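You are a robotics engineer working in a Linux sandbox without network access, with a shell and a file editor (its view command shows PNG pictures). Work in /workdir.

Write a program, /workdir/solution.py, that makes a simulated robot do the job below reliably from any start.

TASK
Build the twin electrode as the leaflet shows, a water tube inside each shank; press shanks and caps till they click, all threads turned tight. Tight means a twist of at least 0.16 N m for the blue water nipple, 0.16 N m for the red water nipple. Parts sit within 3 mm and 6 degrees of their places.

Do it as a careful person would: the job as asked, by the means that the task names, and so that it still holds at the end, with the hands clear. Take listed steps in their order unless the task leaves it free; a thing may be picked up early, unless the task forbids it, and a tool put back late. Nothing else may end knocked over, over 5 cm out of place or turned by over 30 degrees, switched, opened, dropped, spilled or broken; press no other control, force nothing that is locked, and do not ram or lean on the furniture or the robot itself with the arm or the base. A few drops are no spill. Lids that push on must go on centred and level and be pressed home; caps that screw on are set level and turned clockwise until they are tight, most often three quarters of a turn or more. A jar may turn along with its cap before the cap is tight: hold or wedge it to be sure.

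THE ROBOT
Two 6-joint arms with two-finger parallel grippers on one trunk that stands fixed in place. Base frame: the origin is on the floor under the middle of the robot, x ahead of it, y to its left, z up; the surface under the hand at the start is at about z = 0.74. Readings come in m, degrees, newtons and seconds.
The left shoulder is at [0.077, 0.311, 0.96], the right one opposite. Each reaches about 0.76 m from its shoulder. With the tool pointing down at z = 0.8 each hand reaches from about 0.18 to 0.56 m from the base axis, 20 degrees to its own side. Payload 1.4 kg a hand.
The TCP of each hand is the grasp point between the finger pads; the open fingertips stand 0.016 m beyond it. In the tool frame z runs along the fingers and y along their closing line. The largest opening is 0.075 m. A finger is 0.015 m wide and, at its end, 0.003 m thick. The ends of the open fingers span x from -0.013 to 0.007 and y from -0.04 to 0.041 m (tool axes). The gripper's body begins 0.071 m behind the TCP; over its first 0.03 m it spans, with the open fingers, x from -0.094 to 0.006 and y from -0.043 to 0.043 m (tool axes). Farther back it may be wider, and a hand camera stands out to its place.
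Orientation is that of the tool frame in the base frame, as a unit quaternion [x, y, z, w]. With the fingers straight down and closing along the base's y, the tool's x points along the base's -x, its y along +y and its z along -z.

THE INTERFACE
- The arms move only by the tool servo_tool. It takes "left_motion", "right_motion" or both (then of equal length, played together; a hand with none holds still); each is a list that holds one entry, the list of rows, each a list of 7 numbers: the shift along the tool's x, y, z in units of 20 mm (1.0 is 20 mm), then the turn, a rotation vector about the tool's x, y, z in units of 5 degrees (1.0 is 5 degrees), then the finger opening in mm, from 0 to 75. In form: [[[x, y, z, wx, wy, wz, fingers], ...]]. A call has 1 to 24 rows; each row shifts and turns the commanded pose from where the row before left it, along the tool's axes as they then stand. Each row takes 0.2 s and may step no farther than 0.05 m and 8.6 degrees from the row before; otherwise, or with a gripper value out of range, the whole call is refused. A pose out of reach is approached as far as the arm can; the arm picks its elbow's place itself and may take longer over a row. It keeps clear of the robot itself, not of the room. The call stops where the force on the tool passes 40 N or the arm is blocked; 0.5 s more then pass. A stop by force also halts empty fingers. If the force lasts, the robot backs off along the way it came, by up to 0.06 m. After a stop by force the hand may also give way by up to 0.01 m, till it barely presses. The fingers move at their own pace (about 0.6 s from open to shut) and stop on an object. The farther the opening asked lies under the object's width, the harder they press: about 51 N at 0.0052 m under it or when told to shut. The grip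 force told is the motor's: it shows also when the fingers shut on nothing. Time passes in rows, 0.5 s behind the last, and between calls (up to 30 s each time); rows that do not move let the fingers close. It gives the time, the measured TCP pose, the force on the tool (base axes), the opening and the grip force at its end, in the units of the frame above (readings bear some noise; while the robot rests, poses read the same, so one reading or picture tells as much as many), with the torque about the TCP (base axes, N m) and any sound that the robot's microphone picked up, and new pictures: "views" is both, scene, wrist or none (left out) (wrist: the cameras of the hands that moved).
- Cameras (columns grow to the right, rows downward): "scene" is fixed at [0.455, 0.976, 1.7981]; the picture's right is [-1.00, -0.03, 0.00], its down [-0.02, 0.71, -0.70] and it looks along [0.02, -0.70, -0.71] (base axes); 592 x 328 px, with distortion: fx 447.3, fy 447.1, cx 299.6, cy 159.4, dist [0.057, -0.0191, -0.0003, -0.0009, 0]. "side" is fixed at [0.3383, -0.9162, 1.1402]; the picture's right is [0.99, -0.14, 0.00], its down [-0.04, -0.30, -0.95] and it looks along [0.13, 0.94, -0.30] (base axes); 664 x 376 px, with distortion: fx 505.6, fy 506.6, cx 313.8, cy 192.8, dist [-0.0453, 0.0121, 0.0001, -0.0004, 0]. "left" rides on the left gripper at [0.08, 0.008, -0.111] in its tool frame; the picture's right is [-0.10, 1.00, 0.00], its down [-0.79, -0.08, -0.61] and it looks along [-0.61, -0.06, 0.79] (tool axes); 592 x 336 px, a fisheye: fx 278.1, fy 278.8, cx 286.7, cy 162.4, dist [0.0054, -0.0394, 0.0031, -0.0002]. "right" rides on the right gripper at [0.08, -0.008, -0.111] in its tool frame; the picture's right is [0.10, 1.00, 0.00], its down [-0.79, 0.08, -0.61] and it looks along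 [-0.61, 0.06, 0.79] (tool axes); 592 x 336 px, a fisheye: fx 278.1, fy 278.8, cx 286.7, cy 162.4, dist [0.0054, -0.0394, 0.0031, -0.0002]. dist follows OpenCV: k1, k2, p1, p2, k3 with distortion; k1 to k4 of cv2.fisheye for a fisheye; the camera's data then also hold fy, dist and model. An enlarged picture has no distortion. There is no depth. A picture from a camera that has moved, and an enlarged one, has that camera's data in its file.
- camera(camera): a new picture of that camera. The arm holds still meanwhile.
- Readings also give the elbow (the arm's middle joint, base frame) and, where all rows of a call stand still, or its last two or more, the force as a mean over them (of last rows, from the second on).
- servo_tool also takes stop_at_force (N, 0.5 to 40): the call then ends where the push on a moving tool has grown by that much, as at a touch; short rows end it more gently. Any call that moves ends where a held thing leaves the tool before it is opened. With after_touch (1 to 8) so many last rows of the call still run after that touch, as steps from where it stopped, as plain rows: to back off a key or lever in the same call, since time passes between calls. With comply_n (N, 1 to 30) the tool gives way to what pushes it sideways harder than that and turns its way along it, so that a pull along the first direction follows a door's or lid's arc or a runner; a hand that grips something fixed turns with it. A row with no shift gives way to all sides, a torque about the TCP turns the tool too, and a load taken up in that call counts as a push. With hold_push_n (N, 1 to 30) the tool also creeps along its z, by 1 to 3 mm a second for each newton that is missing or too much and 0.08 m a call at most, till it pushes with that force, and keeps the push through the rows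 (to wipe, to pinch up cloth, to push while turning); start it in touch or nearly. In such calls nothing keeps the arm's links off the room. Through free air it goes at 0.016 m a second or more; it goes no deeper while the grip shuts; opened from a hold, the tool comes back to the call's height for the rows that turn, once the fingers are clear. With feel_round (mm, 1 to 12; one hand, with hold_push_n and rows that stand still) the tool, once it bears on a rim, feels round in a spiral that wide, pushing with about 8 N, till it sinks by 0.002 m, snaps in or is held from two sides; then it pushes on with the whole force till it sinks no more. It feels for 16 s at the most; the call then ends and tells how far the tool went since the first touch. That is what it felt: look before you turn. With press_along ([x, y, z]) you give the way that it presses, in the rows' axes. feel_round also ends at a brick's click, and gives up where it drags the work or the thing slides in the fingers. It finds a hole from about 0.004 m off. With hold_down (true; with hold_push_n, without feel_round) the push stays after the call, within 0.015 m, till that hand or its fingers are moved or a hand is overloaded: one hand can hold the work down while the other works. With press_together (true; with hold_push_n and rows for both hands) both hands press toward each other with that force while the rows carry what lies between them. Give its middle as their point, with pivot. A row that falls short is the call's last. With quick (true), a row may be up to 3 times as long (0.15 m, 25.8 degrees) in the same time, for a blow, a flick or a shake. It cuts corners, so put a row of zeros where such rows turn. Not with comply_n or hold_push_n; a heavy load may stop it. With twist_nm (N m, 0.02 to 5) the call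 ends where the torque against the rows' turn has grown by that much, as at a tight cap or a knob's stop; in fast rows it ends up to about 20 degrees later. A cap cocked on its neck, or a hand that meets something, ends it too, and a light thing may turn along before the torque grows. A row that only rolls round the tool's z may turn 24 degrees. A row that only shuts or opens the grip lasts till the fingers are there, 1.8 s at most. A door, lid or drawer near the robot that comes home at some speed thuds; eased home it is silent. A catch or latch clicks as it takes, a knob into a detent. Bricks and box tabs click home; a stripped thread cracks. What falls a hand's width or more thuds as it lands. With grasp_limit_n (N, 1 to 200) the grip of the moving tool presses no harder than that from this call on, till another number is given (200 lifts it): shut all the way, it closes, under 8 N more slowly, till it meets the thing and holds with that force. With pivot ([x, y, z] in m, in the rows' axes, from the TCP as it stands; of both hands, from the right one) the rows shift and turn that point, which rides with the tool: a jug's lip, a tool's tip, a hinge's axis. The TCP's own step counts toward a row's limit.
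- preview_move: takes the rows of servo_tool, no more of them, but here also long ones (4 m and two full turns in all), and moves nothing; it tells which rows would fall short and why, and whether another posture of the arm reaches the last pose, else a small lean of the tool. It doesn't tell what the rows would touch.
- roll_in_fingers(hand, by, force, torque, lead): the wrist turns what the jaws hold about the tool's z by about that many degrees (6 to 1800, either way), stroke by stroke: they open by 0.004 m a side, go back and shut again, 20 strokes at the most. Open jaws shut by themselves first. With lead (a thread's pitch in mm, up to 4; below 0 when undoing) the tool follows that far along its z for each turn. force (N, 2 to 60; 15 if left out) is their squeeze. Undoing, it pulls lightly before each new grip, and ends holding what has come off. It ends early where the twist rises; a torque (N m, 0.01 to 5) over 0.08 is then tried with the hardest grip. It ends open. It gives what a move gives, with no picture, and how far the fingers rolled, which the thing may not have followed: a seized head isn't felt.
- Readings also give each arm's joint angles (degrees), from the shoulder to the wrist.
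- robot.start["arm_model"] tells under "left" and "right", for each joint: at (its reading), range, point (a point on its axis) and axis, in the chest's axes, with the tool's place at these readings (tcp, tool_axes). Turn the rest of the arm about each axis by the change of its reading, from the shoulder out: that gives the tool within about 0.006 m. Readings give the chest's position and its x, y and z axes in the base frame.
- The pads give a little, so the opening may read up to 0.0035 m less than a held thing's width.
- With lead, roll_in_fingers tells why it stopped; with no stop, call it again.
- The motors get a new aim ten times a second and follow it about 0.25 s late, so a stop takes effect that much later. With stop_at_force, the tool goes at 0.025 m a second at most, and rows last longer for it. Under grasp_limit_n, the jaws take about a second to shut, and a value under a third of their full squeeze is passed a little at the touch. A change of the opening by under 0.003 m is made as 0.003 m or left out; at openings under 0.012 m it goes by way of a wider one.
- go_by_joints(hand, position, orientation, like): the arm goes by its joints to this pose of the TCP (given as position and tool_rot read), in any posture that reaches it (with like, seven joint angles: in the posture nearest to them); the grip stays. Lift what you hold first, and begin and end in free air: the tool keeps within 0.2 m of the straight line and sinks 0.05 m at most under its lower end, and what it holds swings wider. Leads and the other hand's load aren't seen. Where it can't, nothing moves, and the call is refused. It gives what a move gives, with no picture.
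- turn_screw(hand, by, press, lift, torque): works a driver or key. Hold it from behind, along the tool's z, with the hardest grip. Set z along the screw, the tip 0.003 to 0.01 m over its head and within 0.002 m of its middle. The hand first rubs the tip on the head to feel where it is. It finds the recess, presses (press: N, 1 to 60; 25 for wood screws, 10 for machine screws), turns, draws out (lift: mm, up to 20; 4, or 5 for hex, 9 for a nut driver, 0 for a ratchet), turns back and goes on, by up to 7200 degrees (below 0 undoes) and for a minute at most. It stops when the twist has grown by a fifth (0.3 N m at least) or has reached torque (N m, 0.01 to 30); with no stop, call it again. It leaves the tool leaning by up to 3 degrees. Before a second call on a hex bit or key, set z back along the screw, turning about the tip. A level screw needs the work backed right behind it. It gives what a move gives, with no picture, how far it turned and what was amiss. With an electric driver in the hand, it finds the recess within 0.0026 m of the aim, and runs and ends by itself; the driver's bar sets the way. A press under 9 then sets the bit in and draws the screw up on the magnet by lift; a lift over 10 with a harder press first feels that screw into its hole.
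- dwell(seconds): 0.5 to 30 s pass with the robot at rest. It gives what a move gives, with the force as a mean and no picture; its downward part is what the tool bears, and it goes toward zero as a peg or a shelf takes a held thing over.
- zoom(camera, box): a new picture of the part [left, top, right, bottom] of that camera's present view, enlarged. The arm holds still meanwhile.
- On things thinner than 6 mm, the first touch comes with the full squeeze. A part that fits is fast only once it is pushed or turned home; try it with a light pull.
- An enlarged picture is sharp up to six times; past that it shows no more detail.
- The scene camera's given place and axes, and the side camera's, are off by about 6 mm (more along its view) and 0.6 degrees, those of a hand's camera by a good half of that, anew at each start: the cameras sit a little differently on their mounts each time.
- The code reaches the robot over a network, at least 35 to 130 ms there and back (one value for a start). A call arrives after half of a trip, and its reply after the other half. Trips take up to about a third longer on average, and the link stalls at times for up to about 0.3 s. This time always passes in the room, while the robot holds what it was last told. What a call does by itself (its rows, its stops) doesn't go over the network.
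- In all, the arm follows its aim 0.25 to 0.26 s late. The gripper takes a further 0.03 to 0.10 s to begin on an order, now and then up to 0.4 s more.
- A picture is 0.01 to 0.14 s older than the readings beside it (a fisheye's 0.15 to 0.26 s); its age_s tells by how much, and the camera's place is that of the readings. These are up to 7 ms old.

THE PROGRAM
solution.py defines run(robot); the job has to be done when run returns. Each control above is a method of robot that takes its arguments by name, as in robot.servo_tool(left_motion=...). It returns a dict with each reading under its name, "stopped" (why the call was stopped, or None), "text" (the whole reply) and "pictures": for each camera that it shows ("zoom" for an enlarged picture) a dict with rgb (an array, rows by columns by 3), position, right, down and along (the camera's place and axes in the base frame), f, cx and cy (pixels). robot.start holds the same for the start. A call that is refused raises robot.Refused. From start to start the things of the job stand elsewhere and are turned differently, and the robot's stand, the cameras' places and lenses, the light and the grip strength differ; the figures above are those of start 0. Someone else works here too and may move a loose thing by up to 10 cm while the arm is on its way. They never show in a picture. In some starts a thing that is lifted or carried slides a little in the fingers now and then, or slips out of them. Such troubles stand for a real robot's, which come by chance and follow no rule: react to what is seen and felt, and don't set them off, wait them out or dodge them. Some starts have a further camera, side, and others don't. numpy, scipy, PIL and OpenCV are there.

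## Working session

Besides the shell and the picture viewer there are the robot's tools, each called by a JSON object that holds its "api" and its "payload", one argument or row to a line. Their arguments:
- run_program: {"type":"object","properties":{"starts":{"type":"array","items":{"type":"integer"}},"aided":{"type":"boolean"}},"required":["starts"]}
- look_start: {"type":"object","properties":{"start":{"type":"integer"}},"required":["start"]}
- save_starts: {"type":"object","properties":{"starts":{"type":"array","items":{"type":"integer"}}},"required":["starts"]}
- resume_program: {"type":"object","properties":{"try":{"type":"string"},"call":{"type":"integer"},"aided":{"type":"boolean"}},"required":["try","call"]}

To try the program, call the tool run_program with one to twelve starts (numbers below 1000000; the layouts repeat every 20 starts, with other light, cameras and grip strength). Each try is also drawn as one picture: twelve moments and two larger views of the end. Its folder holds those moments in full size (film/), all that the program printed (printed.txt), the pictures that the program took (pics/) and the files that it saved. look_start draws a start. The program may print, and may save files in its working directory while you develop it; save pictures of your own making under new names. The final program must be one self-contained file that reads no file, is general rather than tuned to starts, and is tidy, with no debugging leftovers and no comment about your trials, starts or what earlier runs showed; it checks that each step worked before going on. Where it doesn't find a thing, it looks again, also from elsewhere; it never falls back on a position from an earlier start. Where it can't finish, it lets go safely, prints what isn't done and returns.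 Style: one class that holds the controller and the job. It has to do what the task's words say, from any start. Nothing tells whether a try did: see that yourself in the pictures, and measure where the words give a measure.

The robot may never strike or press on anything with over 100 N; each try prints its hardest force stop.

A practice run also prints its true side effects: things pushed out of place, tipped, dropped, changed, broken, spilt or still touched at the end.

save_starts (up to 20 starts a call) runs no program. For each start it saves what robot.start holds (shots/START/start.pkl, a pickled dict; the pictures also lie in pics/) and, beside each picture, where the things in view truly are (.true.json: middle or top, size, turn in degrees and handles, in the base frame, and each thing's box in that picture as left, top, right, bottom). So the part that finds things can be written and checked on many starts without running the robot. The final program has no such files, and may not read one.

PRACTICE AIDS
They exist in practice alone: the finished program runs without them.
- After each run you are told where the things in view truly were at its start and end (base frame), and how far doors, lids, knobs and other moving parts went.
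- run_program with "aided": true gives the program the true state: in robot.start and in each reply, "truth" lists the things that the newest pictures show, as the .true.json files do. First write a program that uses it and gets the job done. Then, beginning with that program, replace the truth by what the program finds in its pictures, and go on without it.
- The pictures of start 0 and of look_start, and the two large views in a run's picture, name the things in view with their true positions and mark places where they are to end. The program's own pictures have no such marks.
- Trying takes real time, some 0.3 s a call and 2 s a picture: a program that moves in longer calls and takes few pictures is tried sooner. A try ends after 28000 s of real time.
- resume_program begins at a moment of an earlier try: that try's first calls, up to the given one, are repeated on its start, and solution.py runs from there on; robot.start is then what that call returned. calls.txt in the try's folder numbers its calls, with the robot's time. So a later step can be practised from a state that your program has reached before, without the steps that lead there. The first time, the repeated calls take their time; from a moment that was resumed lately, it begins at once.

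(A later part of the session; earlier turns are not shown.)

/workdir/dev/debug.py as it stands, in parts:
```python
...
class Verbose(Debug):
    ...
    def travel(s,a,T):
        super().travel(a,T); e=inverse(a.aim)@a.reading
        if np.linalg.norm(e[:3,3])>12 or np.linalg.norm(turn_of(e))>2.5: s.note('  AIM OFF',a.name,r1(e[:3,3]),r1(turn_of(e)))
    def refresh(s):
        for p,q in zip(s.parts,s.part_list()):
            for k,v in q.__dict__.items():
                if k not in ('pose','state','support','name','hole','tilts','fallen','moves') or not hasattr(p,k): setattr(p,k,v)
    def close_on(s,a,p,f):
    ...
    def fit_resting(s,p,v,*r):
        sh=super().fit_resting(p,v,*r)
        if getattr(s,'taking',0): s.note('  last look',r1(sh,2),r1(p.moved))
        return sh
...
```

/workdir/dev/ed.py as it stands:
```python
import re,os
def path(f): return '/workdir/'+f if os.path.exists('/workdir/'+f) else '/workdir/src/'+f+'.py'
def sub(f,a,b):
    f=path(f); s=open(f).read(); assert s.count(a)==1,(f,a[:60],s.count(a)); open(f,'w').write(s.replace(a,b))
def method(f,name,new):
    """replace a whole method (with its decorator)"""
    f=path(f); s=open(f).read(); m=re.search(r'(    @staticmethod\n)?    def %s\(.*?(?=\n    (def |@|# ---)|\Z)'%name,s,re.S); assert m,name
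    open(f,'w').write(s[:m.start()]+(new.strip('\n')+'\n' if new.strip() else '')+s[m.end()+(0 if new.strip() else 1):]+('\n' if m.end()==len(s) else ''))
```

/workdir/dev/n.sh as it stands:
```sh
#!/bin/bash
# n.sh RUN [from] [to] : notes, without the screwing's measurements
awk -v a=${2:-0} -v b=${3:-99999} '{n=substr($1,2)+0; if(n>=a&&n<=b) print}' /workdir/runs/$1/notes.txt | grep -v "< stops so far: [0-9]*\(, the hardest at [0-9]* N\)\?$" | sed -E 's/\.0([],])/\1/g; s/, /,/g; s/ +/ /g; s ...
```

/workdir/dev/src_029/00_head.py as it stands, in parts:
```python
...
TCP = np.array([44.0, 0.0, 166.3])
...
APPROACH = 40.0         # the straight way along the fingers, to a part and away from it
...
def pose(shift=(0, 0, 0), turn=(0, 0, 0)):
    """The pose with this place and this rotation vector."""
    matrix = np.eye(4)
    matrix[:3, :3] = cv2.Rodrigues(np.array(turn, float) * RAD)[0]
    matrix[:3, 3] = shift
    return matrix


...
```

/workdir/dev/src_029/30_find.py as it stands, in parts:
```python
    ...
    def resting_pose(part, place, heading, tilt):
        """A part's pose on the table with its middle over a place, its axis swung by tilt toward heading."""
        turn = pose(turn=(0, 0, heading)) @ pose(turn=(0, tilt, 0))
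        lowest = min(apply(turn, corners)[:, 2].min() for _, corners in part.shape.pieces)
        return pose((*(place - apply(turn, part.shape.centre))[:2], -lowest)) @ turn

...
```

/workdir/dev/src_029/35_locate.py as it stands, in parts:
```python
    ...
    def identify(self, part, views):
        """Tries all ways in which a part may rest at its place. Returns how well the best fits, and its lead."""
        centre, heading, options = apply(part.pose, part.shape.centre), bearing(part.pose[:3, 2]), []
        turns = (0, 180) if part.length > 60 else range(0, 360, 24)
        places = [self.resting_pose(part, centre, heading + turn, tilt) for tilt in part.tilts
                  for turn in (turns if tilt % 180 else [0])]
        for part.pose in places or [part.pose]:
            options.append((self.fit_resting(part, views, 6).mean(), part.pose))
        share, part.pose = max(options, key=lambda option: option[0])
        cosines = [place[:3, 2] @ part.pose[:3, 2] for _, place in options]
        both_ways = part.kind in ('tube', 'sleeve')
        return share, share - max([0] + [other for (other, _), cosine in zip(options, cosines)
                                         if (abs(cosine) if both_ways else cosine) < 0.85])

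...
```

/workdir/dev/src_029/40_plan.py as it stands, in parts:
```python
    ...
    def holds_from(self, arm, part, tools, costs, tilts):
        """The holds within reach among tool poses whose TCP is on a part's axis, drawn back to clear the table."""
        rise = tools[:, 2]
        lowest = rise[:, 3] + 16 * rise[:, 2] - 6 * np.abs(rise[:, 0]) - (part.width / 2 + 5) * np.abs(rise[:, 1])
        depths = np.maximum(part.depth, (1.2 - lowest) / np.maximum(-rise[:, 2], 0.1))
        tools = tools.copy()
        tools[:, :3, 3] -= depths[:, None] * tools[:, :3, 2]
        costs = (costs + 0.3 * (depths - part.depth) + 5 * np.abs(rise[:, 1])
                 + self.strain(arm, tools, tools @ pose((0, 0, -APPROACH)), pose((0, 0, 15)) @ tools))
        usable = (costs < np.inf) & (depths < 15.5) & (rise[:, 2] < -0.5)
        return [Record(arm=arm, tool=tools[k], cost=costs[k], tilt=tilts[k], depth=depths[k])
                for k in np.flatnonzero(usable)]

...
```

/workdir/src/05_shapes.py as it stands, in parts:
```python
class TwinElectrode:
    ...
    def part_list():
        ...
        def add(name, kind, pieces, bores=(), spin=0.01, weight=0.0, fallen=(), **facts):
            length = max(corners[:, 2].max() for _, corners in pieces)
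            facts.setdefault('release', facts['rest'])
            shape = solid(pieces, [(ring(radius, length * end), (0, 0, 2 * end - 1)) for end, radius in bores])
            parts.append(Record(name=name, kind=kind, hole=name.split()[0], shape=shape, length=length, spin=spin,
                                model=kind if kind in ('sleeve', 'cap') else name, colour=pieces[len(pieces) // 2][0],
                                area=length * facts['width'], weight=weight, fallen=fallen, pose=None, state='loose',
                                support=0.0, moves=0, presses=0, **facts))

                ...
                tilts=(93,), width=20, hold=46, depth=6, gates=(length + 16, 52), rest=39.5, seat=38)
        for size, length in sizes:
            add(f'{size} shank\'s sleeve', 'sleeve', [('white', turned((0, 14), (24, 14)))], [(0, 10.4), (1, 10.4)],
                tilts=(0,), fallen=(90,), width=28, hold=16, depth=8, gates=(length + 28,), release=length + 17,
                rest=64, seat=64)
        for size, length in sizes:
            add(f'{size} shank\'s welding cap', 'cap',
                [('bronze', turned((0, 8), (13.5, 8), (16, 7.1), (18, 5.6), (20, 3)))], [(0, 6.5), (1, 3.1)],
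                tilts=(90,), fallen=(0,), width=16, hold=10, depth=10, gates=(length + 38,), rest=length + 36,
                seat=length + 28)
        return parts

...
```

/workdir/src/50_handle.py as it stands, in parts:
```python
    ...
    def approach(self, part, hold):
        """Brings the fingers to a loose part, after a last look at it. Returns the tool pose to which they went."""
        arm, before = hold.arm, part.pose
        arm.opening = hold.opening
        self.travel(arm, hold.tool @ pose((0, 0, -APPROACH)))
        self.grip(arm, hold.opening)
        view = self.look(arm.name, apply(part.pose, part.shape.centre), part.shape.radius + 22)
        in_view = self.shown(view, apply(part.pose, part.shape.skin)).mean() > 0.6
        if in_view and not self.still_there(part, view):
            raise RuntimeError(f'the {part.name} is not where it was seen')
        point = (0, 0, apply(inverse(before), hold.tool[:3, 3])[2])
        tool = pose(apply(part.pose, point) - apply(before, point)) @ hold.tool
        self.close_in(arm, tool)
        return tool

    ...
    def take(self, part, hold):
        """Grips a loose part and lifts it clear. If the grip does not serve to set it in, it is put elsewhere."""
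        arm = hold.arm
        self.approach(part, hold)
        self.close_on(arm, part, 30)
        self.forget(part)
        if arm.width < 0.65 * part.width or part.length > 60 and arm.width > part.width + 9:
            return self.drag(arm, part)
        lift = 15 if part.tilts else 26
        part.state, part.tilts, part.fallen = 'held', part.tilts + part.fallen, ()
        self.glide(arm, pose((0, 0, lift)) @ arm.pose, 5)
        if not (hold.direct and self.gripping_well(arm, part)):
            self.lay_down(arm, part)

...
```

```bash
cd /workdir/dev; cat > e.py <<'E'
from ed import *
sub('05_shapes',"tilts=(90,), fallen=(0,), width=16, hold=10, depth=10, gates=(length + 38,), rest=length + 36,\n                seat=length + 28)","tilts=(90,), fallen=(0, 116), width=16, hold=10, depth=10, gates=(length + 38,), rest=length + 36,\n                seat=length + 28)")
sub('05_shapes',"moves=0, presses=0, **facts","moves=0, presses=0, tried=[], **facts")
sub('35_locate','''        places = [self.resting_pose(part, centre, heading + turn, tilt) for tilt in part.tilts
                  for turn in (turns if tilt % 180 else [0])]
        for part.pose in places or [part.pose]:
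            options.append((self.fit_resting(part, views, 6).mean(), part.pose))
''','''        places = [(self.resting_pose(part, centre, heading + turn, tilt), 0.06 * (tilt != part.tilts[0]))
                  for tilt in part.tilts for turn in (turns if tilt % 180 else [0])]
        for part.pose, rarity in places or [(part.pose, 0)]:
            options.append((self.fit_resting(part, views, 6).mean() - rarity, part.pose))
''')
sub('40_plan','''        """The holds within reach among tool poses whose TCP is on a part's axis, drawn back to clear the table."""
''','''        """The holds within reach among tool poses whose TCP is on a part's axis, drawn back to clear the table.

        Holds like those that have been tried in vain cost more.
        """
''')
sub('40_plan','''        usable = (costs < np.inf) & (depths < 15.5)''','''        for tried in part.tried:
            costs += 3 * (np.linalg.norm((tools - tried)[:, :3, 3], axis=1) < 20) * (tools[:, :3, 2] @ tried[:3, 2] > 0.9)
        usable = (costs < np.inf) & (depths < 15.5)''')
sub('50_handle','''        arm.opening = hold.opening
        self.travel(arm, hold.tool @ pose((0, 0, -APPROACH)))
''','''        arm.opening = hold.opening
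        part.tried.append(hold.tool)
        self.travel(arm, hold.tool @ pose((0, 0, -APPROACH)))
''')
sub('50_handle','''        part.state, part.tilts, part.fallen = 'held', part.tilts + part.fallen, ()
''','''        part.state, part.tilts, part.fallen, part.tried = 'held', part.tilts + part.fallen, (), []
''')
sub('40_plan','''            costs += 3 * (np.linalg.norm((tools - tried)[:, :3, 3], axis=1) < 20) * (tools[:, :3, 2] @ tried[:3, 2] > 0.9)
''','''            near = np.linalg.norm((tools - tried)[:, :3, 3], axis=1) < 20
            costs += 3 * (near & (tools[:, :3, 2] @ tried[:3, 2] > 0.9))
''')
E
python3 e.py; sed -i "s/'tilts','fallen','moves')/'tilts','fallen','moves','presses','tried')/" debug.py; cd ..; python3 dev/build.py run; awk 'length>120' src/*.py; cat src/25_calibrate.py
```

```text
2255 lines

    # ------------------------------------------------------------------ the holder as a yardstick

    def viewpoint(self, arm, target, heading, dip, distance, off_axis=22):
        """The tool pose whose camera sees a target from a distance, looking along heading and dip (0 is down)."""
        tool = leaning((0, 0, 0), heading, dip - off_axis)
        eye = target - leaning((0, 0, 0), heading, dip)[:3, 2] * distance
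        return pose(eye - self.camera_pose(arm.name, tool)[:3, 3]) @ tool

    def outward(self, arm, place):
        """The heading from an arm's shoulder to a place."""
        return bearing(np.subtract(place, SHOULDERS[arm.name]))

    def find_holder(self):
        """Finds the holder with a fixed camera or else, looking round, with a hand's camera."""
        if any(self.spot_holder(name) for name in self.cameras if name not in HANDS):
            return
        for heading, arm in itertools.product((-25, 15, -55, 45), self.arms.values()):
            side = 1 if arm.name == 'left' else -1
            self.travel(arm, pose(SHOULDERS[arm.name], (0, 0, side * heading)) @ leaning((290, 0, 70), 0, 25))
            self.grip(arm, 75)
            if self.spot_holder(arm.name):
                return
        raise RuntimeError('the holder is not found')

    def spot_holder(self, name):
        """Looks for the orange block in the whole view of a camera. Returns whether it is there."""
        view = self.look(name, apply(self.camera_pose(name), (0, 0, 100)), 1000)
        grid = np.stack(np.meshgrid(np.arange(100, 900, 4), np.arange(-700, 800, 4), 46), axis=-1)[:, :, 0]
        plan = cv2.remap(view.lab, self.pixels(view, grid).astype(np.float32), None, cv2.INTER_LINEAR)
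        orange = ((plan[..., 1] > 12) & (plan[..., 2] > 10)).astype(np.float32)
        x, y = np.mgrid[-160:161:4, -160:161:4][::-1]
        best, found = 0, None
        for yaw in range(-90, 90, 4):
            across = np.abs(x * math.cos(yaw * RAD) + y * math.sin(yaw * RAD))
            along = np.abs(y * math.cos(yaw * RAD) - x * math.sin(yaw * RAD))
            inner, outer = (across < 30) & (along < 115), (across < 55) & (along < 140)
            rim = outer & ~inner
            score = cv2.filter2D(orange, -1, np.float32(inner / inner.sum() - rim / rim.sum()))
            if score.max() > best:
                best, found = score.max(), pose(grid.reshape(-1, 3)[score.argmax()] * (1, 1, 0), (0, 0, yaw))
        if best < 0.4:
            return False
        before, self.holder.pose = self.holder.pose, found @ pose(turn=(0, 0, 180 * (found[:2, 0] @ found[:2, 3] < 0)))
        view = self.look(name, apply(found, (0, 0, 30)), 150)
        loose = [self.loosen(self.holder, (15, 15, 0.01), (0.01, 0.01, 5)),
                 self.loosen(view, 3, 0.1 + 2 * (name in HANDS))]
        self.snap(loose, [view], self.holder, 30, (-6, -3, 0, 3, 6))
        share = self.refine(loose, [view], [self.holder], (12, 8, 5, 3, 2))[0, 0]
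        holes = apply(self.holder.pose, [(0, y, HOLDER_TOP + 2) for y in HOLES.values()])
        spotted = share > 0.4 and self.shown(view, holes).sum() >= 3
        self.holder.pose = self.holder.pose if spotted else before
        return spotted

    def find_leaflet(self, view):
        """Finds the leaflet, which leans behind the holder, by its border against the green table."""
        green = cv2.GaussianBlur(np.float32(self.bare(self.colours(view.rgb))), (0, 0), 0.7)
        lower = [(0, y, 0, 1, 0) for y in range(-200, 201, 20)]
        sides = [(0.58 * z, 212 * side, z, 0, -side) for z in range(10, 160, 10) for side in (-1, 1)]
        border = np.array(lower + sides)
        inward = border[:, 3:] @ np.array([(5, 0, 8.6), (0, 10, 0)])
        shifts = np.array(list(itertools.product(range(70, 320, 6), range(-250, 251, 8), [0])))[:, None]
        best, found = 0.3, None
        for yaw in range(-21, 22, 3):
            lines = apply(pose(turn=(0, 0, yaw)), [border[:, :3] - inward, border[:, :3] + inward])
            pixels = [np.float32(self.pixels(view, apply(self.holder.pose, line + shifts))) for line in lines]
            outside, inside = (cv2.remap(green, places, None, cv2.INTER_LINEAR) for places in pixels)
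            score = (outside - inside).mean(axis=1)
            if score.max() > best:
                best, found = score.max(), self.holder.pose @ pose(shifts[score.argmax(), 0], (0, 0, yaw))
        self.leaflet.pose = found
        if found is not None:
            self.refine([self.loosen(self.leaflet, (8, 8, 0.01), (0.01, 0.01, 3))], [view], [self.leaflet], (5, 3, 2))

    def sight_holder(self, name, reach):
        """Takes a picture of the holder and learns from it where the camera truly is. Returns whether that worked."""
        view = self.look(name, apply(self.holder.pose, (0, 0, 30)), 150)
        guess, best, found = view.pose, 0, None
        for scale in (1, 0.95, 1.05):
            view.pose = guess
            loose = [self.loosen(view, 10, 3)]
            self.snap(loose, [view], self.holder, reach, (-6, -3, 0, 3, 6), (scale,))
            self.snap(loose, [view], self.holder, 10, (-1, 0, 1), (0.98, 1, 1.02))
            share = self.refine(loose, [view], [self.holder], (16, 12, 8, 5, 3, 2))[0, 0]
            if share > best:
                best, found = share, view.pose
            if best > 0.75:
                break
        if best < 0.5:
            return False
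        self.sightings.append(Record(camera=name, angles=view.angles, relative=inverse(self.holder.pose) @ found))
        if name in HANDS:
            view.pose = guess
            self.sight_fingers(view)
        self.calibrate()
        return True

    def sight_fingers(self, view):
        """Learns from the outline of the open fingers where the TCP lies before the hand's camera."""
        hand, guess = view.hands[HANDS.index(view.camera)], view.pose
        for scale in (1, 0.97, 1.03, 0.94, 1.06):
            view.pose = guess
            loose = [self.loosen(view, 4, 0.3)]
            self.snap(loose, [view], hand, 9, (0,), (scale - 0.01, scale + 0.01))
            if len(self.edges(view, hand)[0]) > 90 and self.refine(loose, [view], [hand])[0, 0] > 0.7:
                self.cameras[view.camera].tcps.append(apply(inverse(view.pose), hand.pose[:3, 3]))
                return

    def calibrate(self):
        """Finds the holder's pose, the joints' offsets and the cameras' errors that explain all sightings."""
        arms, cameras = list(self.arms.values()), [self.cameras[name] for name in HANDS]
        spread = np.r_[[100, 100, 30], [1.0, 1.0, 1.5, 2.5, 2.5, 2.5] * 2, [3, 3, 3, 0.35, 0.35, 0.35] * 2]
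        centre = self.holder.pose

        def misses(values):
            self.holder.pose = centre @ pose((*values[:2], 0), (0, 0, values[2]))
            result = [values / spread]
            for arm, camera, offsets, error in zip(arms, cameras, *values[3:].reshape(2, 2, 6)):
                arm.offsets, camera.error = offsets.copy(), error.copy()
                if camera.tcps:
                    tcp = inverse(self.camera_pose(arm.name, pose()))[:3, 3]
                    result.append((tcp - np.median(camera.tcps, axis=0)) / 0.4)
                for sighting in [sighting for sighting in self.sightings if sighting.camera == arm.name]:
                    eye = self.camera_pose(arm.name, self.tool_at(arm, sighting.angles + arm.offsets))
                    miss = inverse(self.holder.pose) @ eye @ inverse(sighting.relative)
                    near = np.r_[miss[:3, 3] / 1.0, turn_of(miss) / 0.3]
                    result.append(near / (1 + (near @ near) / 16) ** 0.25)
            return np.concatenate(result)

        values = np.r_[0, 0, 0, np.ravel([arm.offsets for arm in arms]), np.ravel([camera.error for camera in cameras])]
        misses(least_squares(misses, values, x_scale=spread, ftol=1e-4, max_nfev=15).x)
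        for sighting in self.sightings:
            if sighting.camera not in HANDS:
                self.cameras[sighting.camera].mount = self.holder.pose @ sighting.relative
        for arm in arms:
            arm.angles = self.angles_for(arm, arm.reading) + arm.offsets
            arm.pose = self.tool_at(arm, arm.angles)

    def calibrate_arm(self, arm):
        """Looks at the holder from several sides, to learn how the arm's readings differ from the truth."""
        good = 0
        for turn, dip in ((0, 50), (35, 40), (25, 72), (-25, 70), (-35, 40), (0, 25), (15, 55), (-15, 55), (0, 62)):
            target = apply(self.holder.pose, (0, 0, 30))
            for less, distance in itertools.product((1, 0.6, 0.3), (300, 340, 390, 450, 520, 600)):
                tool = self.viewpoint(arm, target, self.outward(arm, target) + turn * less, dip, distance)
                if (tool[2, 3] > 150 and self.slack(arm, tool) > 2 and self.camera_pose(arm.name, tool)[2, 3] > 165
                        and self.clearance(self.obstacles(arm), tool, 75, arm=arm) > 35):
                    self.travel(arm, tool)
                    self.grip(arm, 75)
                    good += self.sight_holder(arm.name, 25 if good > 1 else 70)
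                    if not self.sightings and self.spot_holder(arm.name):
                        good += self.sight_holder(arm.name, 25)
                    break
            if good >= 6 and self.cameras[arm.name].tcps:
                break
        if good < 3:
            raise RuntimeError(f'the {arm.name} camera does not make out the holder')
        self.rest(arm)
```

{"api": "run_program", "payload": {
  "starts": [180,183,184,186,188,190,191,195,199,181,213,194],
  "aided": true
}}

```text
start 180: the program ran to its end; ended at 1798 s after 934 calls; force stops 0; side effects: none; picture: runs/033_start180/film.png
truly, at the start (base frame, m): long water tube middle [0.417, 0.211, 0.791], turned -100.0 degrees; spatter sleeve middle [0.367, 0.345, 0.752], turned -39.0 degrees; short water tube middle [0.601, -0.274, 0.779], turned -83.0 degrees; spatter sleeve middle [0.44, -0.18, 0.752], turned -46.0 degrees; long shank middle [0.651, 0.148, 0.752], turned 164.0 degrees; welding cap middle [0.633, 0.402, 0.748], turned 121.0 degrees; blue water nipple middle [0.567, 0.334, 0.753], turned -104.0 degrees; blue dust cap middle [0.498, 0.275, 0.75], turned -81.0 degrees; short shank middle [0.517, -0.164, 0.752], turned 148.0 degrees; welding cap middle [0.556, -0.353, 0.748], turned -149.0 degrees; red water nipple middle [0.669, -0.158, 0.753], turned -173.0 degrees; red dust cap middle [0.346, -0.24, 0.75], turned -51.0 degrees; long shank block middle [0.417, 0.211, 0.75], turned -100.0 degrees
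truly, at the end (base frame, m): long water tube middle [0.525, 0.033, 0.807], turned -171.0 degrees; spatter sleeve middle [0.525, 0.033, 0.816], turned -124.0 degrees; short water tube middle [0.525, -0.033, 0.795], turned -49.0 degrees; spatter sleeve middle [0.525, -0.033, 0.816], turned -74.0 degrees; long shank middle [0.525, 0.033, 0.826], turned -143.0 degrees; welding cap middle [0.525, 0.033, 0.876], turned 179.0 degrees; blue water nipple middle [0.525, 0.09, 0.802], turned 110.0 degrees; blue dust cap middle [0.525, 0.09, 0.816], turned -41.0 degrees; short shank middle [0.525, -0.033, 0.814], turned -75.0 degrees; welding cap middle [0.525, -0.033, 0.852], turned -81.0 degrees; red water nipple middle [0.525, -0.09, 0.802], turned -74.0 degrees; red dust cap middle [0.525, -0.09, 0.816], turned 45.0 degrees; long shank block middle [0.417, 0.211, 0.75], turned -100.0 degrees; short shank block middle [0.6, -0.275, 0.75], turned -83.0 degrees
[69] Trying again: the blue water nipple is not where it was seen
[934] The twin electrode is built.
real 1837 s, cpu 181 s, sim 1798 s, calls 934, pics 240

start 183: the program ran to its end; ended at 1763 s after 945 calls; force stops 0; side effects: none; picture: runs/033_start183/film.png
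truly, at the start (base frame, m): long water tube middle [0.504, 0.428, 0.791], turned -107.0 degrees; spatter sleeve middle [0.274, 0.261, 0.752], turned -56.0 degrees; short water tube middle [0.641, -0.08, 0.779], turned -103.0 degrees; spatter sleeve middle [0.67, -0.152, 0.752], turned -87.0 degrees; long shank middle [0.68, 0.392, 0.752], turned 10.0 degrees; welding cap middle [0.612, 0.274, 0.748], turned -33.0 degrees; blue water nipple middle [0.395, 0.188, 0.753], turned -29.0 degrees; blue dust cap middle [0.393, 0.403, 0.75], turned -47.0 degrees; short shank middle [0.441, -0.225, 0.752], turned 112.0 degrees; welding cap middle [0.469, 0.009, 0.748], turned 68.0 degrees; red water nipple middle [0.385, 0.061, 0.753], turned -135.0 degrees; red dust cap middle [0.308, 0.026, 0.75], turned 24.0 degrees; long shank block middle [0.504, 0.428, 0.75], turned -107.0 degrees; short shank block middle [0.641, -0.08, 0.75], turned -103.0 degrees
truly, at the end (base frame, m): long water tube middle [0.525, 0.183, 0.807], turned -110.0 degrees; spatter sleeve middle [0.525, 0.182, 0.816], turned -178.0 degrees; short water tube middle [0.525, 0.117, 0.795], turned -81.0 degrees; spatter sleeve middle [0.525, 0.117, 0.816], turned -66.0 degrees; long shank middle [0.525, 0.183, 0.826], turned 149.0 degrees; welding cap middle [0.525, 0.183, 0.876], turned 110.0 degrees; blue water nipple middle [0.525, 0.24, 0.802], turned 169.0 degrees; blue dust cap middle [0.525, 0.24, 0.816], turned -42.0 degrees; short shank middle [0.525, 0.117, 0.814], turned -150.0 degrees; welding cap middle [0.525, 0.117, 0.852], turned 139.0 degrees; red water nipple middle [0.525, 0.06, 0.802], turned -74.0 degrees; red dust cap middle [0.525, 0.06, 0.816], turned 60.0 degrees; long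 shank block middle [0.504, 0.428, 0.75], turned -107.0 degrees
[945] The twin electrode is built.
real 1888 s, cpu 199 s, sim 1763 s, calls 945, pics 232

start 184: the program ran to its end; ended at 1760 s after 953 calls; force stops 0; side effects: none; picture: runs/033_start184/film.png
truly, at the start (base frame, m): long water tube middle [0.491, 0.338, 0.791], turned -99.0 degrees; spatter sleeve middle [0.419, 0.19, 0.752], turned 70.0 degrees; short water tube middle [0.588, -0.166, 0.779], turned -88.0 degrees; spatter sleeve middle [0.394, 0.044, 0.752], turned -126.0 degrees; long shank middle [0.556, 0.253, 0.752], turned 57.0 degrees; welding cap middle [0.658, 0.498, 0.748], turned 95.0 degrees; blue water nipple middle [0.622, 0.27, 0.753], turned 15.0 degrees; blue dust cap middle [0.631, 0.083, 0.75], turned -10.0 degrees; short shank middle [0.526, -0.292, 0.752], turned -114.0 degrees; welding cap middle [0.446, 0.019, 0.748], turned -124.0 degrees; red water nipple middle [0.42, -0.071, 0.753], turned -122.0 degrees; red dust cap middle [0.552, -0.085, 0.75], turned 71.0 degrees; long shank block middle [0.491, 0.338, 0.75], turned -99.0 degrees; short shank block middle [0.588, -0.166, 0.75], turned -88.0 degrees
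truly, at the end (base frame, m): long water tube middle [0.525, 0.133, 0.807], turned -160.0 degrees; spatter sleeve middle [0.524, 0.133, 0.816], turned -15.0 degrees; short water tube middle [0.525, 0.067, 0.795], turned -91.0 degrees; spatter sleeve middle [0.525, 0.067, 0.816], turned -50.0 degrees; long shank middle [0.525, 0.133, 0.826], turned 120.0 degrees; welding cap middle [0.525, 0.133, 0.876], turned 140.0 degrees; blue water nipple middle [0.525, 0.19, 0.802], turned 36.0 degrees; blue dust cap middle [0.525, 0.19, 0.816], turned -52.0 degrees; short shank middle [0.525, 0.067, 0.814], turned -159.0 degrees; welding cap middle [0.525, 0.067, 0.852], turned 151.0 degrees; red water nipple middle [0.525, 0.01, 0.802], turned -81.0 degrees; red dust cap middle [0.525, 0.01, 0.816], turned 68.0 degrees; long shank block middle [0.49, 0.341, 0.75], turned -101.0 degrees
[953] The twin electrode is built.
real 1895 s, cpu 215 s, sim 1760 s, calls 953, pics 244

start 186: the program ran to its end; ended at 2033 s after 1055 calls; force stops 0; side effects: none; picture: runs/033_start186/film.png
truly, at the start (base frame, m): long water tube middle [0.529, 0.234, 0.791], turned -107.0 degrees; spatter sleeve middle [0.655, -0.001, 0.752], turned 42.0 degrees; short water tube middle [0.473, -0.275, 0.779], turned -86.0 degrees; spatter sleeve middle [0.593, -0.169, 0.752], turned 96.0 degrees; long shank middle [0.432, 0.183, 0.752], turned 12.0 degrees; welding cap middle [0.339, 0.327, 0.748], turned -17.0 degrees; blue water nipple middle [0.466, 0.356, 0.753], turned 16.0 degrees; blue dust cap middle [0.656, 0.253, 0.75], turned 71.0 degrees; short shank middle [0.609, -0.382, 0.752], turned -14.0 degrees; welding cap middle [0.454, -0.36, 0.748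], turned -179.0 degrees; red water nipple middle [0.576, -0.297, 0.753], turned 150.0 degrees; red dust cap middle [0.346, -0.114, 0.75], turned -168.0 degrees; short shank block middle [0.473, -0.275, 0.75], turned -86.0 degrees; long shank block middle [0.529, 0.234, 0.75], turned -107.0 degrees
truly, at the end (base frame, m): long water tube middle [0.525, 0.033, 0.807], turned -111.0 degrees; spatter sleeve middle [0.525, 0.033, 0.816], turned 41.0 degrees; short water tube middle [0.525, -0.033, 0.795], turned -111.0 degrees; spatter sleeve middle [0.525, -0.033, 0.816], turned 173.0 degrees; long shank middle [0.525, 0.033, 0.826], turned 174.0 degrees; welding cap middle [0.525, 0.033, 0.877], turned 150.0 degrees; blue water nipple middle [0.525, 0.09, 0.802], turned -175.0 degrees; blue dust cap middle [0.525, 0.09, 0.816], turned 38.0 degrees; short shank middle [0.525, -0.033, 0.814], turned 160.0 degrees; welding cap middle [0.525, -0.033, 0.852], turned -80.0 degrees; red water nipple middle [0.525, -0.09, 0.802], turned -63.0 degrees; red dust cap middle [0.525, -0.09, 0.816], turned 147.0 degrees; short shank block middle [0.472, -0.275, 0.75], turned -86.0 degrees; long shank block middle [0.528, 0.234, 0.75], turned -107.0 degrees
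[458] Trying again: the red dust cap is not where it was seen
[948] Trying again: the long shank's welding cap does not go home
[1055] The twin electrode is built.
real 2208 s, cpu 273 s, sim 2033 s, calls 1055, pics 284

start 188: the program ran to its end; ended at 1835 s after 953 calls; force stops 0; side effects: none; picture: runs/033_start188/film.png
truly, at the start (base frame, m): long water tube middle [0.529, 0.396, 0.791], turned -78.0 degrees; spatter sleeve middle [0.384, 0.505, 0.752], turned -57.0 degrees; short water tube middle [0.636, -0.1, 0.779], turned -100.0 degrees; spatter sleeve middle [0.56, -0.277, 0.752], turned -162.0 degrees; long shank middle [0.582, 0.279, 0.752], turned -55.0 degrees; welding cap middle [0.317, 0.232, 0.748], turned -43.0 degrees; blue water nipple middle [0.458, 0.423, 0.753], turned -24.0 degrees; blue dust cap middle [0.551, 0.48, 0.75], turned -21.0 degrees; short shank middle [0.634, 0.012, 0.752], turned 161.0 degrees; welding cap middle [0.498, -0.046, 0.748], turned -156.0 degrees; red water nipple middle [0.394, -0.05, 0.753], turned 106.0 degrees; red dust cap middle [0.431, 0.083, 0.75], turned -45.0 degrees; long shank block middle [0.529, 0.396, 0.75], turned -78.0 degrees
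truly, at the end (base frame, m): long water tube middle [0.525, 0.183, 0.807], turned -140.0 degrees; spatter sleeve middle [0.525, 0.182, 0.816], turned 171.0 degrees; short water tube middle [0.525, 0.117, 0.795], turned -81.0 degrees; spatter sleeve middle [0.526, 0.117, 0.816], turned -90.0 degrees; long shank middle [0.525, 0.183, 0.826], turned 142.0 degrees; welding cap middle [0.525, 0.183, 0.876], turned 139.0 degrees; blue water nipple middle [0.525, 0.24, 0.802], turned 155.0 degrees; blue dust cap middle [0.525, 0.24, 0.816], turned -84.0 degrees; short shank middle [0.525, 0.117, 0.814], turned 142.0 degrees; welding cap middle [0.525, 0.117, 0.852], turned -140.0 degrees; red water nipple middle [0.525, 0.06, 0.802], turned -115.0 degrees; red dust cap middle [0.525, 0.06, 0.816], turned -11.0 degrees; long shank block middle [0.529, 0.396, 0.751], turned -78.0 degrees
[839] Trying again: the long shank's welding cap does not stand in its place
[895] Trying again: something holds up the short shank's welding cap
[953] The twin electrode is built.
real 2022 s, cpu 233 s, sim 1835 s, calls 953, pics 257

start 190: the program ran to its end; ended at 1806 s after 934 calls; force stops 0; side effects: none; picture: runs/033_start190/film.png
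truly, at the start (base frame, m): long water tube middle [0.529, 0.279, 0.791], turned -91.0 degrees; spatter sleeve middle [0.458, 0.341, 0.752], turned -124.0 degrees; short water tube middle [0.542, -0.188, 0.779], turned -93.0 degrees; spatter sleeve middle [0.349, -0.162, 0.752], turned -165.0 degrees; long shank middle [0.44, 0.106, 0.755], turned -114.0 degrees; welding cap middle [0.726, 0.422, 0.748], turned 152.0 degrees; blue water nipple middle [0.376, 0.28, 0.753], turned -107.0 degrees; blue dust cap middle [0.599, 0.144, 0.75], turned 164.0 degrees; short shank middle [0.416, -0.107, 0.752], turned 89.0 degrees; welding cap middle [0.535, -0.294, 0.748], turned -90.0 degrees; red water nipple middle [0.606, -0.115, 0.753], turned 135.0 degrees; red dust cap middle [0.619, -0.27, 0.75], turned -12.0 degrees; long shank block middle [0.529, 0.279, 0.75], turned -91.0 degrees; short shank block middle [0.542, -0.188, 0.75], turned -93.0 degrees
truly, at the end (base frame, m): long water tube middle [0.525, 0.083, 0.807], turned -80.0 degrees; spatter sleeve middle [0.525, 0.083, 0.816], turned -137.0 degrees; short water tube middle [0.525, 0.017, 0.795], turned -110.0 degrees; spatter sleeve middle [0.524, 0.017, 0.816], turned -103.0 degrees; long shank middle [0.525, 0.083, 0.826], turned 160.0 degrees; welding cap middle [0.525, 0.083, 0.876], turned 111.0 degrees; blue water nipple middle [0.525, 0.14, 0.802], turned -172.0 degrees; blue dust cap middle [0.525, 0.14, 0.816], turned 135.0 degrees; short shank middle [0.525, 0.017, 0.814], turned -171.0 degrees; welding cap middle [0.525, 0.017, 0.852], turned -111.0 degrees; red water nipple middle [0.525, -0.04, 0.802], turned 161.0 degrees; red dust cap middle [0.525, -0.04, 0.816], turned 86.0 degrees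; long shank block middle [0.529, 0.279, 0.75], turned -91.0 degrees; short shank block middle [0.541, -0.188, 0.75], turned -93.0 degrees
[551] Trying again: something holds up the long shank
[568] Trying again: the left arm does not reach that far
[934] The twin electrode is built.
real 1989 s, cpu 231 s, sim 1806 s, calls 934, pics 251

start 191: the program ran to its end; ended at 2052 s after 1142 calls; force stops 0; side effects: none; picture: runs/033_start191/film.png
truly, at the start (base frame, m): long water tube middle [0.445, 0.257, 0.791], turned -90.0 degrees; spatter sleeve middle [0.339, 0.161, 0.752], turned 27.0 degrees; short water tube middle [0.541, -0.184, 0.779], turned -101.0 degrees; spatter sleeve middle [0.311, -0.277, 0.752], turned -47.0 degrees; long shank middle [0.349, 0.337, 0.752], turned -11.0 degrees; welding cap middle [0.383, 0.068, 0.748], turned 2.0 degrees; blue water nipple middle [0.537, 0.231, 0.753], turned 45.0 degrees; blue dust cap middle [0.67, 0.144, 0.75], turned -125.0 degrees; short shank middle [0.679, -0.267, 0.752], turned 95.0 degrees; welding cap middle [0.33, 0.009, 0.748], turned 150.0 degrees; red water nipple middle [0.452, 0.011, 0.753], turned -55.0 degrees; red dust cap middle [0.376, 0.003, 0.75], turned 140.0 degrees; long shank block middle [0.445, 0.257, 0.75], turned -90.0 degrees; short shank block middle [0.541, -0.184, 0.75], turned -101.0 degrees
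truly, at the end (base frame, m): long water tube middle [0.525, 0.083, 0.807], turned -70.0 degrees; spatter sleeve middle [0.525, 0.083, 0.816], turned 51.0 degrees; short water tube middle [0.525, 0.017, 0.795], turned -60.0 degrees; spatter sleeve middle [0.525, 0.017, 0.816], turned -7.0 degrees; long shank middle [0.525, 0.083, 0.826], turned 160.0 degrees; welding cap middle [0.525, 0.083, 0.876], turned 133.0 degrees; blue water nipple middle [0.525, 0.14, 0.802], turned 135.0 degrees; blue dust cap middle [0.525, 0.14, 0.816], turned -134.0 degrees; short shank middle [0.525, 0.017, 0.814], turned -126.0 degrees; welding cap middle [0.525, 0.017, 0.852], turned -110.0 degrees; red water nipple middle [0.525, -0.04, 0.802], turned -135.0 degrees; red dust cap middle [0.525, -0.04, 0.816], turned 128.0 degrees; long shank block middle [0.445, 0.257, 0.75], turned -90.0 degrees; short shank block middle [0.541, -0.182, 0.75], turned -101.0 degrees
[352] Trying again: the red water nipple does not go in
[453] Trying again: the red water nipple does not go in
[1142] The twin electrode is built.
real 2270 s, cpu 228 s, sim 2052 s, calls 1142, pics 347

start 195: the program ran to its end; ended at 1894 s after 1016 calls; force stops 0; side effects: none; picture: runs/033_start195/film.png
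truly, at the start (base frame, m): long water tube middle [0.416, 0.278, 0.791], turned -80.0 degrees; spatter sleeve middle [0.697, 0.311, 0.752], turned -121.0 degrees; short water tube middle [0.45, -0.216, 0.779], turned -85.0 degrees; spatter sleeve middle [0.293, -0.061, 0.752], turned 31.0 degrees; long shank middle [0.601, 0.115, 0.752], turned -8.0 degrees; welding cap middle [0.528, 0.316, 0.748], turned 53.0 degrees; blue water nipple middle [0.422, 0.112, 0.753], turned -3.0 degrees; blue dust cap middle [0.686, 0.367, 0.75], turned -125.0 degrees; short shank middle [0.735, -0.149, 0.752], turned 41.0 degrees; welding cap middle [0.375, 0.021, 0.748], turned -150.0 degrees; red water nipple middle [0.61, -0.271, 0.753], turned 157.0 degrees; red dust cap middle [0.392, -0.315, 0.75], turned -94.0 degrees; short shank block middle [0.45, -0.216, 0.75], turned -85.0 degrees; long shank block middle [0.416, 0.278, 0.75], turned -80.0 degrees
truly, at the end (base frame, m): long water tube middle [0.525, 0.083, 0.807], turned -160.0 degrees; spatter sleeve middle [0.524, 0.083, 0.816], turned -175.0 degrees; short water tube middle [0.525, 0.017, 0.795], turned -120.0 degrees; spatter sleeve middle [0.525, 0.017, 0.816], turned 85.0 degrees; long shank middle [0.525, 0.083, 0.826], turned 20.0 degrees; welding cap middle [0.525, 0.083, 0.876], turned -179.0 degrees; blue water nipple middle [0.525, 0.14, 0.802], turned 177.0 degrees; blue dust cap middle [0.525, 0.14, 0.816], turned -129.0 degrees; short shank middle [0.525, 0.017, 0.814], turned 160.0 degrees; welding cap middle [0.525, 0.017, 0.852], turned 139.0 degrees; red water nipple middle [0.525, -0.04, 0.802], turned -65.0 degrees; red dust cap middle [0.525, -0.04, 0.816], turned -91.0 degrees; long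 shank block middle [0.416, 0.278, 0.75], turned -80.0 degrees; short shank block middle [0.45, -0.216, 0.75], turned -85.0 degrees
[243] Trying again: something holds up the red water nipple
[1016] The twin electrode is built.
real 2039 s, cpu 209 s, sim 1894 s, calls 1016, pics 255

start 199: the program ran to its end; ended at 1770 s after 938 calls; force stops 0; side effects: none; picture: runs/033_start199/film.png
truly, at the start (base frame, m): long water tube middle [0.502, 0.305, 0.791], turned -92.0 degrees; spatter sleeve middle [0.352, 0.282, 0.752], turned -44.0 degrees; short water tube middle [0.503, -0.167, 0.779], turned -114.0 degrees; spatter sleeve middle [0.415, 0.053, 0.752], turned 116.0 degrees; long shank middle [0.664, 0.318, 0.752], turned -87.0 degrees; welding cap middle [0.409, 0.143, 0.748], turned -1.0 degrees; blue water nipple middle [0.459, 0.483, 0.753], turned 18.0 degrees; blue dust cap middle [0.537, 0.413, 0.75], turned -56.0 degrees; short shank middle [0.497, -0.074, 0.752], turned -42.0 degrees; welding cap middle [0.569, -0.078, 0.748], turned 85.0 degrees; red water nipple middle [0.617, 0.041, 0.753], turned 166.0 degrees; red dust cap middle [0.643, -0.136, 0.75], turned 75.0 degrees; long shank block middle [0.502, 0.305, 0.75], turned -92.0 degrees; short shank block middle [0.503, -0.167, 0.75], turned -114.0 degrees
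truly, at the end (base frame, m): long water tube middle [0.525, 0.133, 0.807], turned -112.0 degrees; spatter sleeve middle [0.524, 0.133, 0.816], turned -9.0 degrees; short water tube middle [0.525, 0.067, 0.795], turned -140.0 degrees; spatter sleeve middle [0.525, 0.067, 0.816], turned 140.0 degrees; long shank middle [0.525, 0.133, 0.826], turned 119.0 degrees; welding cap middle [0.525, 0.133, 0.876], turned 110.0 degrees; blue water nipple middle [0.525, 0.19, 0.802], turned -140.0 degrees; blue dust cap middle [0.525, 0.19, 0.816], turned -122.0 degrees; short shank middle [0.525, 0.067, 0.814], turned 175.0 degrees; welding cap middle [0.525, 0.067, 0.852], turned 170.0 degrees; red water nipple middle [0.525, 0.01, 0.802], turned -165.0 degrees; red dust cap middle [0.525, 0.01, 0.816], turned 82.0 degrees; long shank block middle [0.502, 0.305, 0.75], turned -92.0 degrees; short shank block middle [0.503, -0.167, 0.75], turned -114.0 degrees
[938] The twin electrode is built.
real 2052 s, cpu 251 s, sim 1770 s, calls 938, pics 255

start 181: the program ran to its end; ended at 1355 s after 612 calls; force stops 0; side effects: none; picture: runs/033_start181/film.png
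truly, at the start (base frame, m): long water tube middle [0.416, 0.303, 0.791], turned -86.0 degrees; spatter sleeve middle [0.571, 0.399, 0.752], turned -146.0 degrees; short water tube middle [0.471, -0.079, 0.779], turned -96.0 degrees; spatter sleeve middle [0.544, -0.211, 0.752], turned 13.0 degrees; long shank middle [0.583, 0.063, 0.752], turned 94.0 degrees; welding cap middle [0.656, 0.406, 0.748], turned 83.0 degrees; blue water nipple middle [0.433, 0.132, 0.753], turned 179.0 degrees; blue dust cap middle [0.475, 0.37, 0.75], turned -38.0 degrees; short shank middle [0.66, -0.019, 0.752], turned -23.0 degrees; welding cap middle [0.44, -0.346, 0.748], turned 144.0 degrees; red water nipple middle [0.655, -0.156, 0.753], turned -155.0 degrees; red dust cap middle [0.558, -0.163, 0.75], turned 90.0 degrees; short shank block middle [0.471, -0.079, 0.75], turned -96.0 degrees; long shank block middle [0.416, 0.303, 0.75], turned -86.0 degrees
truly, at the end (base frame, m): long water tube middle [0.525, 0.133, 0.807], turned -50.0 degrees; spatter sleeve middle [0.571, 0.399, 0.752], turned -146.0 degrees; short water tube middle [0.525, 0.067, 0.795], turned -119.0 degrees; spatter sleeve middle [0.544, -0.211, 0.752], turned 13.0 degrees; long shank middle [0.585, 0.029, 0.752], turned 94.0 degrees; welding cap middle [0.656, 0.406, 0.748], turned 83.0 degrees; blue water nipple middle [0.525, 0.19, 0.802], turned 92.0 degrees; blue dust cap middle [0.525, 0.19, 0.816], turned -55.0 degrees; short shank middle [0.66, -0.019, 0.752], turned -23.0 degrees; welding cap middle [0.44, -0.346, 0.748], turned 144.0 degrees; red water nipple middle [0.525, 0.01, 0.802], turned -78.0 degrees; red dust cap middle [0.525, 0.01, 0.816], turned 138.0 degrees; long shank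 block middle [0.416, 0.303, 0.75], turned -86.0 degrees
[590] Trying again: the long shank can be neither gripped nor pushed where it lies
[593] Trying again: the long shank can be neither gripped nor pushed where it lies
[596] Trying again: the long shank can be neither gripped nor pushed where it lies
[599] Trying again: the long shank can be neither gripped nor pushed where it lies
[602] Trying again: the long shank can be neither gripped nor pushed where it lies
[605] Trying again: the long shank can be neither gripped nor pushed where it lies
[608] Trying again: the long shank can be neither gripped nor pushed where it lies
[611] Trying again: the long shank can be neither gripped nor pushed where it lies
[611] Stopped: the long shank could not be mounted
[612] Not done: long shank, short shank, long shank's sleeve, short shank's sleeve, long shank's welding cap, short shank's welding cap
real 1645 s, cpu 340 s, sim 1354 s, calls 612, pics 153

start 213: the program ran to its end; ended at 1935 s after 1045 calls; force stops 0; side effects: none; picture: runs/033_start213/film.png
truly, at the start (base frame, m): long water tube middle [0.497, 0.144, 0.791], turned -107.0 degrees; spatter sleeve middle [0.336, 0.066, 0.752], turned 55.0 degrees; short water tube middle [0.398, -0.325, 0.779], turned -88.0 degrees; spatter sleeve middle [0.371, -0.163, 0.752], turned -70.0 degrees; long shank middle [0.497, 0.297, 0.752], turned 112.0 degrees; welding cap middle [0.728, 0.044, 0.748], turned 80.0 degrees; blue water nipple middle [0.487, 0.194, 0.756], turned 64.0 degrees; blue dust cap middle [0.735, 0.135, 0.75], turned 71.0 degrees; short shank middle [0.628, -0.42, 0.752], turned 33.0 degrees; welding cap middle [0.469, -0.082, 0.748], turned 109.0 degrees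; red water nipple middle [0.506, -0.288, 0.753], turned 167.0 degrees; red dust cap middle [0.326, -0.114, 0.75], turned 98.0 degrees; long shank block middle [0.497, 0.144, 0.75], turned -107.0 degrees; short shank block middle [0.398, -0.325, 0.75], turned -88.0 degrees
truly, at the end (base frame, m): long water tube middle [0.525, -0.067, 0.807], turned -161.0 degrees; spatter sleeve middle [0.524, -0.067, 0.816], turned 22.0 degrees; short water tube middle [0.525, -0.133, 0.795], turned 3.0 degrees; spatter sleeve middle [0.525, -0.133, 0.816], turned -93.0 degrees; long shank middle [0.525, -0.067, 0.826], turned 159.0 degrees; welding cap middle [0.525, -0.067, 0.876], turned -37.0 degrees; blue water nipple middle [0.525, -0.01, 0.802], turned 95.0 degrees; blue dust cap middle [0.525, -0.01, 0.816], turned 58.0 degrees; short shank middle [0.525, -0.133, 0.814], turned -139.0 degrees; welding cap middle [0.525, -0.133, 0.852], turned 107.0 degrees; red water nipple middle [0.525, -0.19, 0.802], turned -80.0 degrees; red dust cap middle [0.525, -0.19, 0.816], turned 37.0 degrees; short shank block middle [0.398, -0.326, 0.75], turned -88.0 degrees; long shank block middle [0.497, 0.144, 0.75], turned -107.0 degrees
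[65] Trying again: the left arm was stopped: stopped in row 6 (left hand): the held thing left the tool; the commanded pose is now the measured one
[610] Trying again: the long shank is not where it was seen
[966] Trying again: the left arm was stopped: stopped in row 1 (left hand): the held thing left the tool; the commanded pose is now the measured one
[1045] The twin electrode is built.
real 2115 s, cpu 240 s, sim 1935 s, calls 1045, pics 254

start 194: the program ran to its end; ended at 1737 s after 943 calls; force stops 0; side effects: none; picture: runs/033_start194/film.png
truly, at the start (base frame, m): long water tube middle [0.457, 0.24, 0.791], turned -85.0 degrees; spatter sleeve middle [0.384, 0.152, 0.752], turned -121.0 degrees; short water tube middle [0.508, -0.284, 0.779], turned -100.0 degrees; spatter sleeve middle [0.355, -0.157, 0.752], turned -127.0 degrees; long shank middle [0.395, -0.037, 0.752], turned -142.0 degrees; welding cap middle [0.633, 0.118, 0.748], turned 162.0 degrees; blue water nipple middle [0.564, 0.215, 0.753], turned -39.0 degrees; blue dust cap middle [0.633, 0.308, 0.75], turned 48.0 degrees; short shank middle [0.762, -0.233, 0.752], turned 168.0 degrees; welding cap middle [0.381, -0.283, 0.748], turned -18.0 degrees; red water nipple middle [0.608, -0.395, 0.753], turned -178.0 degrees; red dust cap middle [0.414, -0.11, 0.75], turned -135.0 degrees; short shank block middle [0.508, -0.284, 0.75], turned -100.0 degrees; long shank block middle [0.457, 0.24, 0.75], turned -85.0 degrees
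truly, at the end (base frame, m): spatter sleeve middle [0.525, 0.033, 0.816], turned 154.0 degrees; short water tube middle [0.525, -0.033, 0.795], turned -112.0 degrees; spatter sleeve middle [0.524, -0.033, 0.816], turned -76.0 degrees; long shank middle [0.525, 0.033, 0.826], turned 149.0 degrees; welding cap middle [0.524, 0.034, 0.877], turned 80.0 degrees; blue water nipple middle [0.525, 0.09, 0.802], turned 167.0 degrees; blue dust cap middle [0.525, 0.09, 0.816], turned 34.0 degrees; short shank middle [0.525, -0.033, 0.814], turned -87.0 degrees; welding cap middle [0.525, -0.033, 0.852], turned -103.0 degrees; red water nipple middle [0.525, -0.09, 0.802], turned -90.0 degrees; red dust cap middle [0.525, -0.09, 0.816], turned -166.0 degrees; long shank block middle [0.457, 0.24, 0.75], turned -85.0 degrees; short shank block middle [0.508, -0.284, 0.75], turned -100.0 degrees
[837] Trying again: the long shank's welding cap is not on its seat
[943] The twin electrode is built.
real 1981 s, cpu 201 s, sim 1737 s, calls 943, pics 250
```

```bash
cd /workdir/dev; W=170 ./n.sh 033_start181 560 597; echo; W=170 ./n.sh 032_start161 520 585 | grep -v "  m "; python3 pv.py 033_start181 565:593
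```

```text
[560 t1042] m [-0.6,0.4,38.8] -> [-0.7,-0.1,38.5] lean [0.2,-0.2] [98,99] true [-3,-1,39] tilt 0 b [-1,1,-1]
[565 t1049] m [-0.4,-0.4,32.3] -> [-0.3,0.4,31.7] lean [0,-0.1] [100,100] true [-2,-1,32] tilt 0 b [-1,1,-1]
[570 t1056] m [-0,0,20] -> [-0.3,0,18.6] lean [-0,-0.1] [83,98] true [-2,-1,20] tilt 0 b [-1,1,-1]
[570 t1056] STEP long shank loose
[574 t1065] identify right [0.82,0.39] [591,75,12] [-0.1,0.99,-0.05]
[574 t1065] plan NONE
[574 t1065] SHOVE left 4.6 [-0,-53,0] [588,136.2,26.3] [0.31,-0.14,-0.94]
[586 t1119] STEP long shank loose
[590 t1127] identify left [0.79,0.34] [593,40,12] [-0.08,0.99,-0.05]
[590 t1127] plan NONE
[590 t1127] PRINT Trying again: the long shank can be neither gripped nor pushed where it lies
[590 t1127] RECOVER long shank loose False
[590 t1127] recovered loose
[590 t1127] STEP long shank loose
[593 t1158] identify left [0.76,0.38] [593,41,12] [-0.09,0.99,-0.05]
[593 t1158] plan NONE
[593 t1158] PRINT Trying again: the long shank can be neither gripped nor pushed where it lies
[593 t1158] RECOVER long shank loose False
[593 t1158] recovered loose
[593 t1158] STEP long shank loose
[596 t1188] identify left [0.8,0.35] [593,41,12] [-0.09,0.99,-0.05]
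[596 t1188] plan NONE
[596 t1188] PRINT Trying again: the long shank can be neither gripped nor pushed where it lies
[596 t1188] RECOVER long shank loose False
[596 t1188] recovered loose
[596 t1188] STEP long shank loose

[520 t971] m [0,-0.7,40.6] -> [-0.1,-0.4,39.8] lean [0,-0.6] [95,91] true [-0,0,40] tilt 1 b [-2,-1,-1]
[524 t976] m [-0.1,1,38.9] -> [0,0.6,39] lean [0.2,0.1] [93,92] true [-0,2,39] tilt 0 b [-2,-0,-1]
[527 t980] m [-0.4,-0.3,32.3] -> [-0.6,0.4,32.5] lean [-0,-0.8] [98,86] true [-1,1,33] tilt 0 b [-2,-0,-1]
[532 t986] m [0,0,20] -> [0.1,-0.3,18.5] lean [0,0] [81,98] true [-0,1,20] tilt 0 b [-2,-0,-1]
[532 t986] STEP long shank loose
[536 t994] identify right [0.82,0.4] [589,78,12] [-0.11,0.99,-0.04]
[536 t994] plan NONE
[536 t994] SHOVE left 4.8 [-0,-53,0] [585.6,140,31.8] [0.31,-0.14,-0.94]
[547 t1046] STEP long shank loose
[551 t1053] identify left [0.83,0.42] [595,51,12] [-0.02,1,-0.05]
[551 t1053] plan right tilt 26.0 open 38 total 16.7 ROUGH
[555 t1067] last look [0.71] [-0.8,0,3,0.4,-0.4,-0.7]
[560 t1078] closed right width 16.2 in hand [4.7,0,4.1] [-0.4,-0,0.92]
[569 t1104] STEP long shank loose
[574 t1116] identify left [0.57,0.27] [365,152,12] [0.04,1,-0.06]
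[574 t1116] plan left tilt 63.0 open 38 total 5.5 direct
[578 t1125] last look [0.61] [0.1,0.3,1.2,-1.7,0.4,0]
[578 t1125] last look [0.62] [0.5,0.3,1.2,-1.7,0.3,0.1]
[583 t1137] closed left width 20.2 in hand [38.3,0,26.5] [-0.89,-0,-0.45]
[584 t1138] STEP long shank held
[584 t1138] setting 1.9 watcher 2.6
```

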